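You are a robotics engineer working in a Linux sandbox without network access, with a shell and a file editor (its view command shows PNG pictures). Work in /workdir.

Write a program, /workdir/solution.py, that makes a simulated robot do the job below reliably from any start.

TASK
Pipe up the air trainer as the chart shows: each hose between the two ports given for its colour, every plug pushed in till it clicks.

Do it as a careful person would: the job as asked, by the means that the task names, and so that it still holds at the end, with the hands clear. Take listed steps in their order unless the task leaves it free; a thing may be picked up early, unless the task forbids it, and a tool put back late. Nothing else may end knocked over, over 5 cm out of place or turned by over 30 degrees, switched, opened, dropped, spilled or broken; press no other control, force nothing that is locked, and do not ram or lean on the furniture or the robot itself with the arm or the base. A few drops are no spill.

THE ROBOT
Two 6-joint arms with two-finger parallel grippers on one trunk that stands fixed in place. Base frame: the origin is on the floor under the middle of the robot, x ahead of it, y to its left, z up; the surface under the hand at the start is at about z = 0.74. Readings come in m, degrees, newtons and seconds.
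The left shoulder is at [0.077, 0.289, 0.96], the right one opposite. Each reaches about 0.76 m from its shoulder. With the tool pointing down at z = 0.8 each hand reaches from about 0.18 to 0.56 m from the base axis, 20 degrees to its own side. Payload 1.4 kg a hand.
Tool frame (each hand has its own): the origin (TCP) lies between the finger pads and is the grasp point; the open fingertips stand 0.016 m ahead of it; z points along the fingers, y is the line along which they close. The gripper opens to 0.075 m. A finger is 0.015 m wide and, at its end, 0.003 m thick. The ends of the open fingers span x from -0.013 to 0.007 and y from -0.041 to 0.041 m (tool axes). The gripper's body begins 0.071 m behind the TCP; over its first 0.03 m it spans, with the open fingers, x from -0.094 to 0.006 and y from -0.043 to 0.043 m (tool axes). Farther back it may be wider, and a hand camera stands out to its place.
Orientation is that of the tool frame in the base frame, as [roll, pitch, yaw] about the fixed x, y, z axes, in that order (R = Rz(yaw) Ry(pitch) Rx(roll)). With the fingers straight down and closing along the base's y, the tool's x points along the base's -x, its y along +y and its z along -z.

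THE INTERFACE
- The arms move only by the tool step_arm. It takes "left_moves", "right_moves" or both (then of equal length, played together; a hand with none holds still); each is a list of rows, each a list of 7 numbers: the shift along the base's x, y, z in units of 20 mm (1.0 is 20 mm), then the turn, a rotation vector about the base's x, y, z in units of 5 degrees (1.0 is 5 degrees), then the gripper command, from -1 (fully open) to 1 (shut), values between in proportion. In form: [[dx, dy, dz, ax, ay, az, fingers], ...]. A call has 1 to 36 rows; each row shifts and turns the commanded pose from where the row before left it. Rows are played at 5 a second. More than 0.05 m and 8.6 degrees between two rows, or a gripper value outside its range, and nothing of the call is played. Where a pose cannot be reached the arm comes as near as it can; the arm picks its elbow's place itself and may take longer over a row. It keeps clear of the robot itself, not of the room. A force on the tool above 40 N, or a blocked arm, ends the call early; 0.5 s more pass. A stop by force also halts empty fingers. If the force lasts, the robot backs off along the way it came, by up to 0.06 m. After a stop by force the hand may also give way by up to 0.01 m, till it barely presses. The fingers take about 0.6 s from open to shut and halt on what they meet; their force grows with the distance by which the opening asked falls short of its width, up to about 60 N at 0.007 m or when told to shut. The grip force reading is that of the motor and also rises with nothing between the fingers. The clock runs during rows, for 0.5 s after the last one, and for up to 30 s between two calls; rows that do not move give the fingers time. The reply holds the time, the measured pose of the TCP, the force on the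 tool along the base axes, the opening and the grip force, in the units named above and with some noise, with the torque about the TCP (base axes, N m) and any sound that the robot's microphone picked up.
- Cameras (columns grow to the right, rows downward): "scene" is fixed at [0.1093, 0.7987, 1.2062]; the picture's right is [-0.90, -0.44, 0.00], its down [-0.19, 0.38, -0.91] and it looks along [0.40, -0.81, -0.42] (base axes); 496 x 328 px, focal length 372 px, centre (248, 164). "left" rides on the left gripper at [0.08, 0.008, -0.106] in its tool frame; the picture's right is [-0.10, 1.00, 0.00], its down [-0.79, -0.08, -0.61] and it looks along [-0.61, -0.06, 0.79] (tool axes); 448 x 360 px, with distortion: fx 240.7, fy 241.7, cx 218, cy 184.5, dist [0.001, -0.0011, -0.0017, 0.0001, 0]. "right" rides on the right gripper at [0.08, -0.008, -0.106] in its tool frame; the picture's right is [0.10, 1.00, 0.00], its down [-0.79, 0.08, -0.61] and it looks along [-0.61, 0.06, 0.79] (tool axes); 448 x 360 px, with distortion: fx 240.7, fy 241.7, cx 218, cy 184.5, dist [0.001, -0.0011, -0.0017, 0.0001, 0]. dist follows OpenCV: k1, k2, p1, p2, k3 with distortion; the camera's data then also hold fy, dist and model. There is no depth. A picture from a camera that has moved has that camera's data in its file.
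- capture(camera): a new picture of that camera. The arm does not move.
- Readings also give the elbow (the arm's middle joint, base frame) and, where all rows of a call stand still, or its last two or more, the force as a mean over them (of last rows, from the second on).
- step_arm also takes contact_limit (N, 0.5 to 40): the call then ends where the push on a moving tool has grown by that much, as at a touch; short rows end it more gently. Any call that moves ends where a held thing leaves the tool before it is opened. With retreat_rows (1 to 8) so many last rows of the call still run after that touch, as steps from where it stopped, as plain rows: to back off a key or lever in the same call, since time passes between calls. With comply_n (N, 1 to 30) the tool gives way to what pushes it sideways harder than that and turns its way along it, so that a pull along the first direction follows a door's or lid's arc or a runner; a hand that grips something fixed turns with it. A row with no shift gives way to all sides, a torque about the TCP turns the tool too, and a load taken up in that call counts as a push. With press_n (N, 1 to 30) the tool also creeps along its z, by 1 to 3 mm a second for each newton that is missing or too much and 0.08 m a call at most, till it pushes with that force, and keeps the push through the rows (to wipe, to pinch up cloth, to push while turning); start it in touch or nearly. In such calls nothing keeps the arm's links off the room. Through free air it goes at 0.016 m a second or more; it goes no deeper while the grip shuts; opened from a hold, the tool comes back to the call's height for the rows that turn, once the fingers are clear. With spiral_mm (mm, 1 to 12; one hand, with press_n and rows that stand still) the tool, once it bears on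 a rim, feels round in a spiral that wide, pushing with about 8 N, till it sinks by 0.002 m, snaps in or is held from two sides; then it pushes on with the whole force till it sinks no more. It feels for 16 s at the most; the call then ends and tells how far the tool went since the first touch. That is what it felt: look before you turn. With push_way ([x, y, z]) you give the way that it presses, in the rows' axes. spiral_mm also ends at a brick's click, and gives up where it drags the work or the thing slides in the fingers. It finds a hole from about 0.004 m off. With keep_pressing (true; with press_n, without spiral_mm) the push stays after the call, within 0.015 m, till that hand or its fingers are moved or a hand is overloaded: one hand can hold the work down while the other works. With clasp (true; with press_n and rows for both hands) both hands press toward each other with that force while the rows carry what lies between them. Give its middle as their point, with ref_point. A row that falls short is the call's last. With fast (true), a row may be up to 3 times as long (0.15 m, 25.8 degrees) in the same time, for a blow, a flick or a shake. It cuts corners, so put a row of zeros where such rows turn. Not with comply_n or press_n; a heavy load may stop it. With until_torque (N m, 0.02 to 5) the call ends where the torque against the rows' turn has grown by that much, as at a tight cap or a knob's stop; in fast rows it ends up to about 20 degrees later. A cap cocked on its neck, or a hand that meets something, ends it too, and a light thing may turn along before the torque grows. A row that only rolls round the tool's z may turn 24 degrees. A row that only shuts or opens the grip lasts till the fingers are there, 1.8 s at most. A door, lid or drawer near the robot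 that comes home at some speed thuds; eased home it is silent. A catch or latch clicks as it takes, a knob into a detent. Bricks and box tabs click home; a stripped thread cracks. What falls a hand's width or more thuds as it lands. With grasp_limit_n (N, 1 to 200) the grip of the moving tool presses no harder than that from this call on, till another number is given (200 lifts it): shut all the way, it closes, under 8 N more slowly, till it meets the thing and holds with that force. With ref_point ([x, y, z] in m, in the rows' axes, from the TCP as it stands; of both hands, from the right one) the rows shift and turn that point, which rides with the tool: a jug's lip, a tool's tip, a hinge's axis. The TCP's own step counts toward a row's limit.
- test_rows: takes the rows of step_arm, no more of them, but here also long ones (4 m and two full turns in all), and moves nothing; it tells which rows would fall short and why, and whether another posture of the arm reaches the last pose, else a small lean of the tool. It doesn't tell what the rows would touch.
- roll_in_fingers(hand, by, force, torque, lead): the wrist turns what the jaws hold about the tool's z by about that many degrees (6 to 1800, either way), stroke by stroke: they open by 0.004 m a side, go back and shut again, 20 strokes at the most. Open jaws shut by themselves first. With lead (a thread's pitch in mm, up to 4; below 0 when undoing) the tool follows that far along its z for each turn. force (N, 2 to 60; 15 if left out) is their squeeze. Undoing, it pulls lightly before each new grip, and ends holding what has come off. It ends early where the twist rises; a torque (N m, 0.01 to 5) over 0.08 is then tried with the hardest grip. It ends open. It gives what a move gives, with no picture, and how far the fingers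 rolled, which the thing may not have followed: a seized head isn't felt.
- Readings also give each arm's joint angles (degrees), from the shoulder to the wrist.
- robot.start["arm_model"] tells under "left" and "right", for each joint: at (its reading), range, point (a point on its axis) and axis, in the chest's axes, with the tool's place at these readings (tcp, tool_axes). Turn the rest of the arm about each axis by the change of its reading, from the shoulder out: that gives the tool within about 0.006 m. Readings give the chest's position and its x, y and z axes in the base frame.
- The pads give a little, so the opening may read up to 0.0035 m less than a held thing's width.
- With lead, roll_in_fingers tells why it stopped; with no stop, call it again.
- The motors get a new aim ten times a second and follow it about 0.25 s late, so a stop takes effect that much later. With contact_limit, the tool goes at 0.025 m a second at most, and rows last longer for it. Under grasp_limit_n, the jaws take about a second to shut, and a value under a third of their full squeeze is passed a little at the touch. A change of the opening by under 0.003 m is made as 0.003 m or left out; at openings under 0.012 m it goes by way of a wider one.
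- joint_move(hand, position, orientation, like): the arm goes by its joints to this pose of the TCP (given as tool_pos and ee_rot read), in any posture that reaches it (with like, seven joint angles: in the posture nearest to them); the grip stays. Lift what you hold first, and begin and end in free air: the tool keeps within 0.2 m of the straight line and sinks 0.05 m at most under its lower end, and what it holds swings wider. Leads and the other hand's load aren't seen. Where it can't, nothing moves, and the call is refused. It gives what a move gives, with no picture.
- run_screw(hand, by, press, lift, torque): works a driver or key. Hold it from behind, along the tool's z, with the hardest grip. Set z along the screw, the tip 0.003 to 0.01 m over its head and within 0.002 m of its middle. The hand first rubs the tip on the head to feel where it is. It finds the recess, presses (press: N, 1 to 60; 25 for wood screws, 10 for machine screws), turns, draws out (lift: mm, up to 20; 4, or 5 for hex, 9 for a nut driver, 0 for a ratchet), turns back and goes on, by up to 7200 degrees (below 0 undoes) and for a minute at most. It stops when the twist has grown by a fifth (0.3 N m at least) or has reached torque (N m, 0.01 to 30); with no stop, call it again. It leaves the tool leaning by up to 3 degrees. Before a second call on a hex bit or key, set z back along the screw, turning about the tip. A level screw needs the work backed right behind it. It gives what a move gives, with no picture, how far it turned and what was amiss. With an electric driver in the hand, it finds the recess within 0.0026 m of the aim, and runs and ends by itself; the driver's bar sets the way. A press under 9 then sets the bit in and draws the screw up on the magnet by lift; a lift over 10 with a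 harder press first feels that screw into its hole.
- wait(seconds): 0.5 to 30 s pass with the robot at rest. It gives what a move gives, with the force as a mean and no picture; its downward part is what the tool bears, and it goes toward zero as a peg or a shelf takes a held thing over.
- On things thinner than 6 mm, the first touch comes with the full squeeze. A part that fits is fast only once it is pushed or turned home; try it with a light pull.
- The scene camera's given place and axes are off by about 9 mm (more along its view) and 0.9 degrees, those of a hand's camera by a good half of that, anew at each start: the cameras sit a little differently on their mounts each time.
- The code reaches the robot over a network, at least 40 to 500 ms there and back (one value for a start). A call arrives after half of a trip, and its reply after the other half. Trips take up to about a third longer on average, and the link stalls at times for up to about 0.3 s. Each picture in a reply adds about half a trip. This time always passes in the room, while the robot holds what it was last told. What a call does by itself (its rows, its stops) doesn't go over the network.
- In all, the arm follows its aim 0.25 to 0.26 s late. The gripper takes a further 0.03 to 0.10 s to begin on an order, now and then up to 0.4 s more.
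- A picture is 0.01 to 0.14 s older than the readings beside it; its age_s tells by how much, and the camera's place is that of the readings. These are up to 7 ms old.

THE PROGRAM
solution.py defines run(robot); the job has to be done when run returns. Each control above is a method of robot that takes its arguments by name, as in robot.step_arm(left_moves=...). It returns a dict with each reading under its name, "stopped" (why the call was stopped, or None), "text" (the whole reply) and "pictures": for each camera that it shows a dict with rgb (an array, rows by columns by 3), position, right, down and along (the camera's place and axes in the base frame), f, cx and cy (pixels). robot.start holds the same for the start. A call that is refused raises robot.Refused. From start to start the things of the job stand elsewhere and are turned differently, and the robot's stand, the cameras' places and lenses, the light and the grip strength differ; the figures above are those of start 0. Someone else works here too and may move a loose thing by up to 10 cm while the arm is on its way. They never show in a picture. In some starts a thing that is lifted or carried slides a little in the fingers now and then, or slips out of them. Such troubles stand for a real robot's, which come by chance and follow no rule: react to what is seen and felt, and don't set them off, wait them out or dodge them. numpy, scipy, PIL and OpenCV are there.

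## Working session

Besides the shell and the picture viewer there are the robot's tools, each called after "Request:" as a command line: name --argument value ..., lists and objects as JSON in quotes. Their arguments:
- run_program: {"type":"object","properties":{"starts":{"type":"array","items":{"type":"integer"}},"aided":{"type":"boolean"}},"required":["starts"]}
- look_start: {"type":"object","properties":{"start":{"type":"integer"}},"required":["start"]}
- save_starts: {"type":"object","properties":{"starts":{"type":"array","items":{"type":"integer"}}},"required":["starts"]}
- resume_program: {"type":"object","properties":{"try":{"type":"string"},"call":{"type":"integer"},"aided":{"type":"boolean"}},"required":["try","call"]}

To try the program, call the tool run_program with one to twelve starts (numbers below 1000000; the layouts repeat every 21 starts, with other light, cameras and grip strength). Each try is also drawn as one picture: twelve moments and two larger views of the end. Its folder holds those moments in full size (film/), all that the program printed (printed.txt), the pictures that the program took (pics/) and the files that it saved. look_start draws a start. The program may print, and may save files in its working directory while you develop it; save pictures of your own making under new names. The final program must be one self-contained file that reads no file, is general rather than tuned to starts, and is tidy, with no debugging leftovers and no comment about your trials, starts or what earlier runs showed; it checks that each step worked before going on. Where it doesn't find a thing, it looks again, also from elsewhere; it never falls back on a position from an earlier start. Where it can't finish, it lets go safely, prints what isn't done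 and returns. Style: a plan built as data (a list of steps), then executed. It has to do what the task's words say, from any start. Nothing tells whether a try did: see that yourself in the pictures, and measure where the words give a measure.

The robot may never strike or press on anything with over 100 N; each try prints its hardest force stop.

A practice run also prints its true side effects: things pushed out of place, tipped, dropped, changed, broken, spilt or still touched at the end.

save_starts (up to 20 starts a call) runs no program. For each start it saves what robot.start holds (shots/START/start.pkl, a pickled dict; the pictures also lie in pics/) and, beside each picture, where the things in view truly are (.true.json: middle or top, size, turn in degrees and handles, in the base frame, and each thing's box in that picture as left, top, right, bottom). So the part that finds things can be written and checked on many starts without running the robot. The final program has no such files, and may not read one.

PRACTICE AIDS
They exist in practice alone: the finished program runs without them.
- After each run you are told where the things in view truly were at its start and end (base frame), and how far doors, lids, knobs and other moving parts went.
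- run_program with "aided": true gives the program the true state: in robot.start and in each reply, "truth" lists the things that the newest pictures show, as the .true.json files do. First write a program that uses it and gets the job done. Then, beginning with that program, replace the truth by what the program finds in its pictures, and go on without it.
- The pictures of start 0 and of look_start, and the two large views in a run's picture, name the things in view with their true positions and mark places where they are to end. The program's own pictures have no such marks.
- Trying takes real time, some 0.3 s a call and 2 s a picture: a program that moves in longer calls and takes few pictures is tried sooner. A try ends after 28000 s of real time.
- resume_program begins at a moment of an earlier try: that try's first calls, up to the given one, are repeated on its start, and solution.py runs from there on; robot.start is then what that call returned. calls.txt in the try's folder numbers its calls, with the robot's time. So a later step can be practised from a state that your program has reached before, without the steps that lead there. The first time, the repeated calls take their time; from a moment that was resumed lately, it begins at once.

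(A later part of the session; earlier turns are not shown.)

```bash
cd /workdir && cat src/c_view.py src/d_board.py src/e_plug.py && cat dev/debug.py
```

```text
# ---------------------------------------------------------------- pictures

class View:
    """A white-balanced picture from a hand's camera, with its lens."""

    def __init__(self, picture, gap):
        rgb = picture["rgb"].astype(np.float32)
        upper = rgb[:len(rgb) // 2].reshape(-1, 3)
        grey = upper[(upper.mean(1) > 60) & (upper.max(1) < 245) & (np.ptp(upper, axis=1) < 0.45 * upper.mean(1))]
        self.rgb = rgb * np.float32(145 / np.median(grey, axis=0) if len(grey) > 500 else 1)
        self.size = np.array(rgb.shape[1::-1])
        self.focal = np.array([picture["f"], picture.get("fy", picture["f"])])
        self.centre = np.array([picture["cx"], picture["cy"]])
        self.dist = picture.get("dist", [0] * 5)
        axes = np.array([picture["right"], picture["down"], picture["along"]]).T
        self.stated = Pose(picture["position"], Rotation.from_matrix(axes).as_matrix())
        self.gap = gap

    def _bend(self, xy):
        k1, k2, p1, p2, k3 = self.dist
        x, y = xy[..., 0], xy[..., 1]
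        r = x * x + y * y
        radial = r * (k1 + r * (k2 + r * k3))
        return np.stack([x * radial + 2 * p1 * x * y + p2 * (r + 2 * x * x),
                         y * radial + 2 * p2 * x * y + p1 * (r + 2 * y * y)], -1)

    def pixels(self, points):
        """Where points given in the camera's frame show."""
        xy = points[..., :2] / np.maximum(points[..., 2:], 0.005)
        return (xy + self._bend(np.clip(xy, -1.5, 1.5))) * self.focal + self.centre

    def rays(self, uv):
        xy = (np.asarray(uv, float) - self.centre) / self.focal
        return np.concatenate([xy - self._bend(xy), np.ones_like(xy[..., :1])], -1)

    def shows(self, uv, margin=3):
        """Whether these pixels lie in the picture and not behind the hand's own fingers."""
        x, y = np.moveaxis((uv - self.centre) / self.focal, -1, 0)
        aside = np.abs(x) - self.gap * 3.4
        hidden = (y > -0.15) & (aside < 0.08 + 0.75 * (y + 0.15)) & ((aside > -0.06) | (y > 0.4))
        return np.all((uv > margin) & (uv < self.size - 1 - margin), -1) & ~hidden


def sample(image, uv):
    """The image's values at a two-dimensional array of pixel positions."""
    uv = np.float32(uv)
    return cv2.remap(image, uv[..., 0], uv[..., 1], cv2.INTER_LINEAR)


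def box(x0, x1, y0, y1):
    return np.array([[x0, y0], [x1, y0], [x1, y1], [x0, y1]], float)


def disc(x, y, radius, sides=16):
    return heading(np.arange(sides) * 360 / sides)[:, :2] * radius + [x, y]


class Shape:
    """A thing made of upright prisms, whose pose in a camera's frame is found from its outlines.

    A part is (outline, bottom, top in mm, its value in the feature image, whether its edges are looked for).
    """

    def __init__(self, parts, background):
        self.planes, self.bounds, edges = [], [], []
        for index, (outline, z0, z1, _, wanted) in enumerate(parts):
            low, high = (np.c_[outline, np.full(len(outline), z)] / 1000 for z in (z0, z1))
            sides = unit(np.cross(np.roll(low, -1, 0) - low, UP))
            self.planes.append(np.r_[np.c_[sides, dot(sides, low)], [[0, 0, 1, z1 / 1000], [0, 0, -1, -z0 / 1000]]])
            self.bounds.append([low.min(0), high.max(0)])
            for i in range(len(outline) if wanted else 0):
                for a, b, face in ((low[i - 1], low[i], -UP), (high[i - 1], high[i], UP), (low[i], high[i], sides[i])):
                    n = round(norm(b - a) / (0.0015 if len(outline) > 4 else 0.004))
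                    edges += [np.r_[a + (b - a) * (k + 0.5) / n, unit(b - a), sides[i - 1], face, index]
                              for k in range(n)]
        edges = np.array(edges)
        self.points, self.along, self.face1, self.face2 = np.split(edges[:, :12], 4, 1)
        self.part = edges[:, 12].astype(int)
        self.values = np.array([part[3] for part in parts] + [background], float)

    def first_hit(self, origin, rays):
        """Index of the part that each ray meets first, -1 for none."""
        best, hit = np.full(len(rays), np.inf), np.full(len(rays), -1)
        for index, planes in enumerate(self.planes):
            slope = rays @ planes[:, :3].T + 1e-12
            t = (planes[:, 3] - planes[:, :3] @ origin) / slope
            enter, leave = np.where(slope < 0, t, 0).max(1), np.where(slope > 0, t, np.inf).min(1)
            nearer = (enter < leave) & (enter < best)
            best[nearer], hit[nearer] = enter[nearer], index
        return hit

    def outline(self, view, pose):
        """Visible outline points, their pixels, their outward normals there and the step in value across them."""
        eye, local = pose.inv().p, pose(self.points)
        uv = view.pixels(local)
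        rim = dot(self.face1, self.points - eye) * dot(self.face2, self.points - eye) < 0
        keep = np.flatnonzero(rim & (local[:, 2] > 0.03) & view.shows(uv))
        points, uv = self.points[keep], uv[keep]
        normal = unit(view.pixels(pose(points + 1e-4 * self.along[keep])) - uv)[:, ::-1] * [1, -1]
        outward = view.pixels(pose(points + 1e-4 * (self.face1 + self.face2)[keep])) - uv
        normal *= np.sign(dot(normal, outward))[:, None]
        inner, outer = (self.first_hit(eye, view.rays(uv + normal * d) @ pose.R) for d in (-0.7, 1.5))
        step = self.values[outer] - self.values[inner]
        good = (inner == self.part[keep]) & (norm(step) > 50)
        return points[good], uv[good], normal[good], unit(step[good])

    def search(self, view, image, pose, reach):
        """The few poses, turned about the camera by up to reach pixels, that best lay the outlines on edges."""
        _, uv, normal, step = (a[::2] for a in self.outline(view, pose))
        if len(uv) < 20:
            return []
        smooth = cv2.GaussianBlur(image, (0, 0), 2.0)
        slopes = np.dstack([cv2.Sobel(smooth, cv2.CV_32F, *d) / 8 for d in ((1, 0), (0, 1))])
        slopes /= 6 + norm(slopes)[..., None]
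        wanted = np.c_[step * normal[:, :1], step * normal[:, 1:]]
        turns = np.arange(-reach, reach + 1, 3) / view.focal[0]
        grid = np.array([[a, b, c] for a in turns for b in turns for c in np.radians([-5, -2.5, 0, 2.5, 5])])
        score = dot(sample(slopes, view.pixels(view.rays(uv) @ rotv(-grid))), wanted).sum(1)
        found = []
        for _ in range(3):
            best = grid[score.argmax()]
            found.append(Pose(np.zeros(3), rotv(best)) * pose)
            score[norm((grid - best)[:, :2]) < 0.04] = -np.inf
        return found

    def edges(self, view, image, pose, reach):
        """For each outline point: pixels to the image's nearest edge, its weight, and the pixels per nudge."""
        points, uv, normal, step = self.outline(view, pose)
        if not len(points):
            return np.zeros((0, 8))
        t = np.arange(-reach - 1.5, reach + 1.6, 0.5)
        profile = dot(np.atleast_3d(sample(image, uv[:, None] + normal[:, None] * t[:, None])), step[:, None])
        slope, t = profile[:, 4:] - profile[:, :-4], t[2:-2]
        peaks = (slope[:, 1:-1] >= slope[:, :-2]) & (slope[:, 1:-1] > slope[:, 2:])
        worth = peaks * np.tanh(slope[:, 1:-1] / 45) * np.exp(-0.5 * (t[1:-1] / reach) ** 2)
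        k = worth.argmax(1) + 1
        a, b, c = (slope[np.arange(len(k)), k + d] for d in (-1, 0, 1))
        offset = t[k] + 0.25 * np.clip((c - a) / np.maximum(2 * b - a - c, 1e-6), -1, 1)
        J = [dot(view.pixels(pose.nudged(e * 1e-5)(points)) - uv, normal) / 1e-5 for e in np.eye(6)]
        return np.array([offset, np.where(worth.max(1) > 0.2, np.tanh(b / 45), 0), *J]).T

    def refine(self, sights, pose, spread, reaches):
        """Pulls the outlines onto the edges of each (view, image, camera).

        spread tells how far each of the pose's six freedoms may be off.
        """
        prior, stiffness = pose, np.diag(1 / np.square(spread))
        for reach in reaches:
            edges = np.vstack([self.edges(view, image, camera.inv() * pose, reach) for view, image, camera in sights])
            if len(edges) < 12:
                return Fit(pose, 0.0, 0, np.diag(np.square(spread)))
            offset, weight, J, move = edges[:, 0], edges[:, 1], edges[:, 2:], np.zeros(6)
            for _ in range(5):
                w = weight / (1 + ((offset - J @ move) / (0.3 * reach)) ** 2) ** 2
                information = J.T * w @ J + stiffness
                move = np.linalg.solve(information, J.T * w @ offset - stiffness @ prior.offset_to(pose))
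            pose = pose.nudged(move)
        fits = (np.abs(offset - J @ move) < reach / 2) & (weight > 0.3)
        return Fit(pose, fits.mean(), int(fits.sum()), np.linalg.inv(information))


Fit = namedtuple("Fit", "pose share count covariance")


# ---------------------------------------------------------------- the trainer

# Its own frame: the origin is on the table under the plate's middle, x points to the rear, y to the supply.
PORTS = {name: np.array([x, y, 62]) / 1000 for name, (x, y) in {
    "supply A": (45, 170), "supply B": (-45, 170), "button IN": (-55, 85), "button OUT": (-55, -5),
    "cylinder IN": (-55, -85), "main valve PILOT": (50, 20), "main valve IN": (50, -35),
    "main valve OUT": (50, -90)}.items()}
BUTTON = np.array([-55, 40, 62]) / 1000


def contrasts(rgb):
    """Brightness, blueness and greenness."""
    return np.float32(rgb) @ np.float32([[0.33, 0.33, 0.33], [-0.7, -0.3, 1.0], [-0.7, 1.0, -0.3]]).T


def trainer_shape():
    black, dark, grey, metal, white = contrasts(np.outer([27, 60, 140, 172, 240], np.ones(3)))
    navy, collar, teal, copper = contrasts([(15, 35, 120), (45, 95, 205), (45, 190, 150), (190, 100, 50)])
    parts = [(box(-100, 100, -225, 225), 0, 18, metal, False),
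             (box(-69, -41, -176, -101.5), 24, 50, metal, False),
             (box(-71.5, -38.5, -189.7, -175.5), 18, 51.5, black, True),
             (box(43, 57, -132, -110.5), 31, 45, copper, False),
             (disc(-55, 40, 14.5), 51.5, 60.5, grey, False), (disc(-55, 40, 10), 60.5, 61.8, teal, True),
             (disc(0, 170, 14), 51.5, 58.4, dark, False), (disc(0, 170, 13.2), 58.4, 58.5, white, True)]
    parts += [(box(x - 3.3, x + 3.3, -225, 225), 18, 18.05, dark, True) for x in (-50, 0, 50)]
    for block in ([-77.5, 77.5, 150.4, 189.6], [-73.5, -36.5, -23.5, 103.5],
                  [31.5, 68.5, -110.5, 40.5], [-73.5, -36.5, -101.5, -68.5]):
        parts += [(box(*np.add(block, [-4, 4, -4, 4])), 18, 25.2, navy, True), (box(*block), 25.2, 51.5, black, True)]
    for x, y, z in np.array(list(PORTS.values())) * 1000:
        parts += [(disc(x, y, 7.8, 8), 51.5, z - 4, dark, False), (disc(x, y, 7.6), z - 4, z, collar, True)]
    return Shape(parts, grey)


TRAINER = trainer_shape()


def fit_trainer(view, guesses, reach):
    """The trainer's pose in the camera's frame, sought near the guesses; None if it does not show well."""
    image = cv2.GaussianBlur(contrasts(view.rgb), (0, 0), 0.6)
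    fits = [TRAINER.refine([(view, image, ORIGIN)], pose, [0.03] * 3 + [0.08] * 3, (8, 6, 4, 3, 2, 2))
            for guess in guesses for pose in TRAINER.search(view, image, guess, reach)]
    return max((fit for fit in fits if fit.share > 0.6 and fit.count > 90),
               key=lambda fit: fit.share * fit.count ** 0.5, default=None)


# ---------------------------------------------------------------- the plugs

# A plug's own frame: the origin is at its tip, z runs toward the hose; lying down, x points up.
STEM, SLEEVE_FROM, SLEEVE_TO, PLUG_LENGTH, PLUG_RADIUS = 0.015, 0.022, 0.042, 0.050, 0.007
PLUG = Shape([(disc(0, 0, 7), 15, 22, [0], False), (disc(0, 0, 6.8), 22, 42, [100], True),
              (disc(0, 0, 3), 42, 50, [100], False)], [0])
MIDDLE = UP * (SLEEVE_FROM + SLEEVE_TO) / 2
HUES = {"red": (3, 105), "yellow": (50, 125), "green": (134, 72), "blue": (-142, 95), "teal": (165, 95)}


def tint(rgb, colour):
    """How much of that colour each pixel has: about 1 on a plug's sleeve, 0 on anything else."""
    hue, strength = HUES[colour]
    chroma = rgb @ np.float32([[0.816, -0.408, -0.408], [0, 0.707, -0.707], [0, 0, 0]]).T @ rotv(UP * np.radians(hue))
    return np.float32(np.clip((chroma[..., 0] - 2 * np.maximum(np.abs(chroma[..., 1]) - 5, 0)) / strength, 0, 1.5))


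def plug_at(middle, axis, facing=UP):
    """The frame of a plug with its sleeve's middle here, its hose leaving along the axis and x nearest to facing."""
    y = unit(np.cross(axis, facing) + [0, 1e-9, 0])
    return Pose(middle - axis * MIDDLE[2], np.c_[np.cross(y, axis), y, axis])


def in_fingers(angle, ahead, along):
    """The pose of a held plug in the tool frame.

    Its axis makes that angle with the fingers and passes so far ahead of the TCP, so far along from its tip.
    """
    R = tool(0, angle).T
    return Pose(R @ [ahead, 0, -along], R)


def angle_of(held):
    return np.degrees(np.arctan2(-held.R[0, 2], -held.R[2, 2]))


def squeezed(held):
    """Where a plug between the fingers comes to lie when they shut."""
    R = tool(0, angle_of(held)).T
    return Pose(held(MIDDLE) * [1, 0, 1] - R @ MIDDLE, R)


def upright(held, tip, az):
    """The tool pose, pointing toward az, that holds the plug upright with its tip here."""
    return Pose(tip, rotv(UP * np.radians(az))) * held.inv()


def fit_plug(views, colour, guess):
    spread = [0.008, 0.008, 0.008, 0.3, 0.3, 0.001] if len(views) > 1 else [0.0002, 0.01, 0.01, 0.3, 0.005, 0.001]
    sights = [(view, cv2.GaussianBlur(tint(view.rgb, colour), (0, 0), 0.6) * 150, view.camera) for view in views]
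    fit = PLUG.refine(sights, guess, spread, (5, 4, 3, 2.5, 2.5))
    return fit.pose if fit.share > 0.65 and fit.count > 16 * len(views) else None


def coloured(view, colour):
    """A function that tells for a grid of points how surely that colour shows there."""
    mask, camera = np.clip(2 * tint(view.rgb, colour) - 0.4, 0, 1), view.camera.inv()

    def at(points):
        local = camera(points.reshape(len(points), -1, 3))
        return (sample(mask, view.pixels(local)) * (norm(local) < 0.6)).reshape(points.shape[:-1])
    return at


def lattice(*span):
    return np.stack(np.meshgrid(*(np.arange(-s, s + 1e-6, 0.002) for s in span), indexing="ij"), -1)


def find_plugs(views, colour, grid, axes, facing=UP):
    """The plugs of that colour that all views agree on, with sleeves on the grid; clearest first.

    For a single view the grid is a plane, square to facing, in which the plugs are taken to lie.
    """
    masks = [coloured(view, colour) for view in views]
    blobs = ndimage.gaussian_filter(np.min([mask(grid) for mask in masks], 0), 1.75)
    # (along, across, weight): coloured sleeve and hose, nothing coloured beside them or on the metal end
    marks = np.array([(s, w, 1 / 9) for s in (-7, 0, 7) for w in (-4, 0, 4)] + [(s, 0, 1 / 8) for s in (13, 17)]
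                     + [(s, w, -1 / 8) for s in (-7, 0, 7) for w in (-11, 11)] + [(16, w, -1 / 8) for w in (-7, 7)]
                     + [(s, w, -1 / 8) for s in (-14, -18) for w in (-3, 0, 3)])
    shifts = np.arange(-0.008, 0.009, 0.002)[:, None, None] * axes
    guesses = []
    for middle in grid[(blobs == ndimage.maximum_filter(blobs, 7)) & (blobs > 0.55)][:200]:
        score = 0
        for view, mask in zip(views, masks):
            across = unit(np.cross(axes, middle - view.camera.p))
            pattern = (marks[:, :1] * axes[:, None] + marks[:, 1:2] * across[:, None]) / 1000
            score = score + mask(middle + shifts[:, :, None] + pattern) @ marks[:, 2] / len(views)
        best = np.exp(25 * (score - score.max()))
        axis = unit(best.sum(0) @ axes)
        guesses.append((score.max(), plug_at(middle + np.tensordot(best, shifts) / best.sum(), axis, facing)))
    found = []
    for score, guess in sorted(guesses, key=lambda pair: -pair[0])[:6]:
        plug = fit_plug(views, colour, guess) if score > 0.55 else None
        if plug and all(norm(plug(MIDDLE) - other(MIDDLE)) > 0.01 for other in found):
            found.append(plug)
    return found


def hose_at(views, colour, guess):
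    """Where the hose passes through the level of the guess."""
    grid = guess + lattice(0.05, 0.05, 0)
    seen = np.min([coloured(view, colour)(grid) for view in views], 0)
    seen = ndimage.gaussian_filter(seen, 1) + 0.1 - 1.5 * norm(grid - guess)
    return grid.reshape(-1, 3)[seen.argmax()]


def lying_plugs(view, colour, height):
    """The plugs whose axes lie level at that height."""
    grid = np.r_[view.camera.p[:2], height] + lattice(0.4, 0.4, 0)
    return find_plugs([view], colour, grid, heading(np.arange(0, 360, 6.0)))


def plugs_near(views, colour, centre, span):
    """The plugs that hang or lie in any way near the centre, from two or more views."""
    rise = np.linspace(-0.5, 1, 500)
    axes = heading(np.arange(len(rise)) * 137.508) * np.sqrt(1 - rise ** 2)[:, None] + np.outer(rise, UP)
    return find_plugs(views, colour, centre + lattice(*span), axes)


def plug_again(view, colour, plug):
    """A known plug as it shows in a picture taken along its x, or None."""
    found = find_plugs([view], colour, plug(MIDDLE + lattice(0, 0.02, 0.02)), plug.R[:, 2][None], plug.R[:, 0])
    return next(iter(found), None)


def sleeve_start(view, plug, colour):
    """How far along its axis a plug lies from this pose in the camera's frame; None if no such plug shows."""
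    side = unit(plug.inv().p * [1, 1, 0])
    along = np.arange(-0.014, 0.014, 0.00025)
    points = (side * PLUG_RADIUS + np.outer(along + SLEEVE_FROM, UP)
              + np.array([-0.002, 0, 0.002])[:, None, None] * np.cross(UP, side))
    profile = sample(tint(view.rgb, colour), view.pixels(plug(points))).mean(0)
    profile = np.minimum(profile, np.percentile(profile, 85))
    rise = np.convolve(np.pad(profile, 12, "edge"), np.r_[np.ones(12), 0, -np.ones(12)] / 12, "valid")
    return along[rise.argmax()] if rise.max() > 0.15 else None


def fingertip(view, near):
    """Pixel of the dark fingertip near this one, if it stands against a plain, light ground."""
    x, y = np.round(near).astype(int) - 22
    patch = cv2.resize(view.rgb[y:y + 45, x:x + 45].max(2), None, fx=4, fy=4, interpolation=cv2.INTER_CUBIC)
    dark, light = np.percentile(patch[-20:], 8), np.median(patch[:80])
    labels = cv2.connectedComponents(np.uint8(patch < (dark + light) / 2))[1]
    finger = labels == np.bincount(labels[-1], minlength=2)[1:].argmax() + 1
    rows, columns = np.nonzero(finger)
    if light < dark + 40 or not len(rows) or not 8 < rows.min() < 150:
        return None
    top = rows.min()
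    if not (10 < finger[top + 10].sum() < 45 and finger[top + 28].sum() < 75):
        return None
    return (np.array([columns[rows < top + 12].mean(), top]) + 0.5) / 4 - 0.5 + [x, y]



# ---- development wrapper
import pickle, time, traceback, functools, sys
class Spy:
    def __init__(s, robot):
        s.r, s.start, s.Refused = robot, robot.start, robot.Refused
        s.log = [('start', {}, robot.start)]; s.t = robot.start.get('t'); s.truth = robot.start.get('truth') or []; s.t0 = time.time(); s.last=robot.start
    def __getattr__(s, name):
        def call(**kw):
            try: r = getattr(s.r, name)(**kw)
            except s.Refused as e:
                say('   REFUSED', str(e)[:200]); raise
            s.log.append((name, kw, r))
            if 't' in r: s.t = r['t']; s.last=r
            if r.get('truth'): s.truth = r['truth']
            h = [l for l in r['text'].split('\n') if 'heard' in l or 'out of reach' in l]
            if h or (r.get('stopped') and 'contact_limit' not in kw): say('   !', sys._getframe(2).f_code.co_name, [x[:150] for x in h], (r.get('stopped') or '')[:150])
            if len(s.log) > MAXCALLS: raise KeyboardInterrupt
            return r
        return call
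MAXCALLS = 1200
FAILS = []; MAXFAILS = 4
SPY = None
OUT = []; VIEWS = []
def say(*a):
    OUT.append('%d %.0fs ' % (len(SPY.log) - 1, SPY.t) + ' '.join(str(x) for x in a))
def fmt(x):
    if isinstance(x, Hand): return x.side
    if isinstance(x, Grasp): return 'G(%.2f %s %s lean %d turn %d)' % (x.merit, x.hand.side, fmt(x.plug), x.lean, x.turn)
    if isinstance(x, Pose): return 'P(%.0f %.0f %.0f az%.0f el%.0f)' % (*(x.p * 1e3), azimuth(x.R[:, 2]), np.degrees(np.arccos(abs(x.R[2,2])-1e-12)))
    if isinstance(x, dict): return '{' + ' '.join(fmt(k) + ':' + fmt(v) for k, v in x.items()) + '}'
    if isinstance(x, np.ndarray) and x.ndim == 1: return str((x * 1e3).round(1).tolist())
    if isinstance(x, np.ndarray): return 'R'
    if isinstance(x, View): return ''
    if isinstance(x, float): return '%.4g' % x
    if isinstance(x, (list, tuple)): return '[' + ' '.join(fmt(v) for v in x) + ']'
    return str(x)
COL = ['red']
def plugs():
    return ' '.join('<%s t%s>' % (' '.join('%.0f' % (c * 1e3) for c in t['centre']), t.get('tilt')) for t in SPY.truth if t['name'] == COL[0] + ' hose plug')
def holds(job):
    out=[]
    for h in job.hands:
        if h.held:
            p=job.rig.true(h)*h.held
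            out.append('%s(%s t%.0f a%.0f g%.1f)'%(h.side[0].upper(),' '.join('%.0f'%c for c in p([0,0,.025])*1e3),np.degrees(np.arccos(np.clip(p.R[2,2],-1,1))),angle_of(h.held),h.gap*1e3))
    return ' '.join(out)
TOP = {step[0] for stage in PLAN for step in stage}
def trace(cls, name, before=False):
    f = getattr(cls, name, None)
    if f is None: return
    @functools.wraps(f)
    def g(self, *a, **k):
        if name in TOP and a and a[0] in CHART: COL[0] = a[0]
        if before: say('>', name, *[fmt(x) for x in a])
        try: r = f(self, *a, **k)
        except Trouble as e:
            say('X', name, e, holds(self), plugs())
            if name in TOP and sys._getframe(1).f_code.co_name == 'run':
                FAILS.append('%s: %s' % (name, e))
                if len(FAILS) >= MAXFAILS: raise KeyboardInterrupt
            raise
        say('<', name, '' if before else fmt([x for x in a if isinstance(x,(Hand,str))]), '=', fmt(r), holds(self), plugs())
        return r
    setattr(cls, name, g)
for n in TOP | set('take_hanging let_hang insert'.split()): trace(Job, n, True)
for n in 'feel_in push sink tip_offset approach standby steepen close_on side_grasp at_rest line_up'.split(): trace(Job, n)
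_hose_at = hose_at
def hose_at(views, colour, guess):
    r = _hose_at(views, colour, guess); say('  hose', fmt(guess), fmt(r - guess)); return r
_sight = Rig.sight
def sight(self, hand, view, fit):
    c = view.camera; _sight(self, hand, view, fit); d = c.offset_to(view.camera); e = view.camera.offset_to(self.board() * fit.pose.inv())
    say('  sight', hand.side, '%.2f %d' % (fit.share, fit.count), 'ok' if view.trainer else 'REJECTED', fmt(d[:3]), np.degrees(d[3:]).round(1), 'left', fmt(e[:3]), np.degrees(e[3:]).round(1))
Rig.sight = sight
_capture = Rig.capture
def capture(self, hand):
    v = _capture(self, hand); VIEWS.append((len(SPY.log) - 1, hand.side, v, SPY.log[-1][2], hand.held, self.mount(hand), self.board(), sys._getframe(1).f_code.co_name + '<' + sys._getframe(2).f_code.co_name, COL[0])); return v
Rig.capture = capture
_play = Rig.play
def play(self, aims, **o):
    r = _play(self, aims, **o)
    caller = sys._getframe(1).f_code.co_name
    hand = next(iter(aims))
    if caller in ('push', 'touch_down'): say('    ', caller, fmt(self.true(hand).p), 'F', SPY.last[hand.side + '_contact_force'], plugs())
    return r
Rig.play = play
_run = run
def run(robot):
    global SPY
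    SPY = Spy(robot)
    try:
        _run(SPY)
    except KeyboardInterrupt:
        say('limit')
    except Exception:
        say(traceback.format_exc()); print(OUT[-1][-600:])
    finally:
        say('real %.0f' % (time.time() - SPY.t0))
        open('trace.txt', 'w').write('\n'.join(OUT) + '\n')
        pr = lambda p: p and (p.p, p.R)
        pickle.dump([dict(i=i, side=s, pic=r['pictures'][s], gap=v.gap, cam=pr(v.camera), truth=r.get('truth'), held=pr(h), mount=pr(m), board=pr(b), trainer=pr(v.trainer), who=w, colour=c) for i, s, v, r, h, m, b, w, c in VIEWS], open('views.pkl', 'wb'))
        pickle.dump([(n, kw, {k: v for k, v in r.items() if k != 'pictures'}) if i else (n, kw, r) for i, (n, kw, r) in enumerate(SPY.log)], open('log.pkl', 'wb'))
        print(OUT[-1])
```

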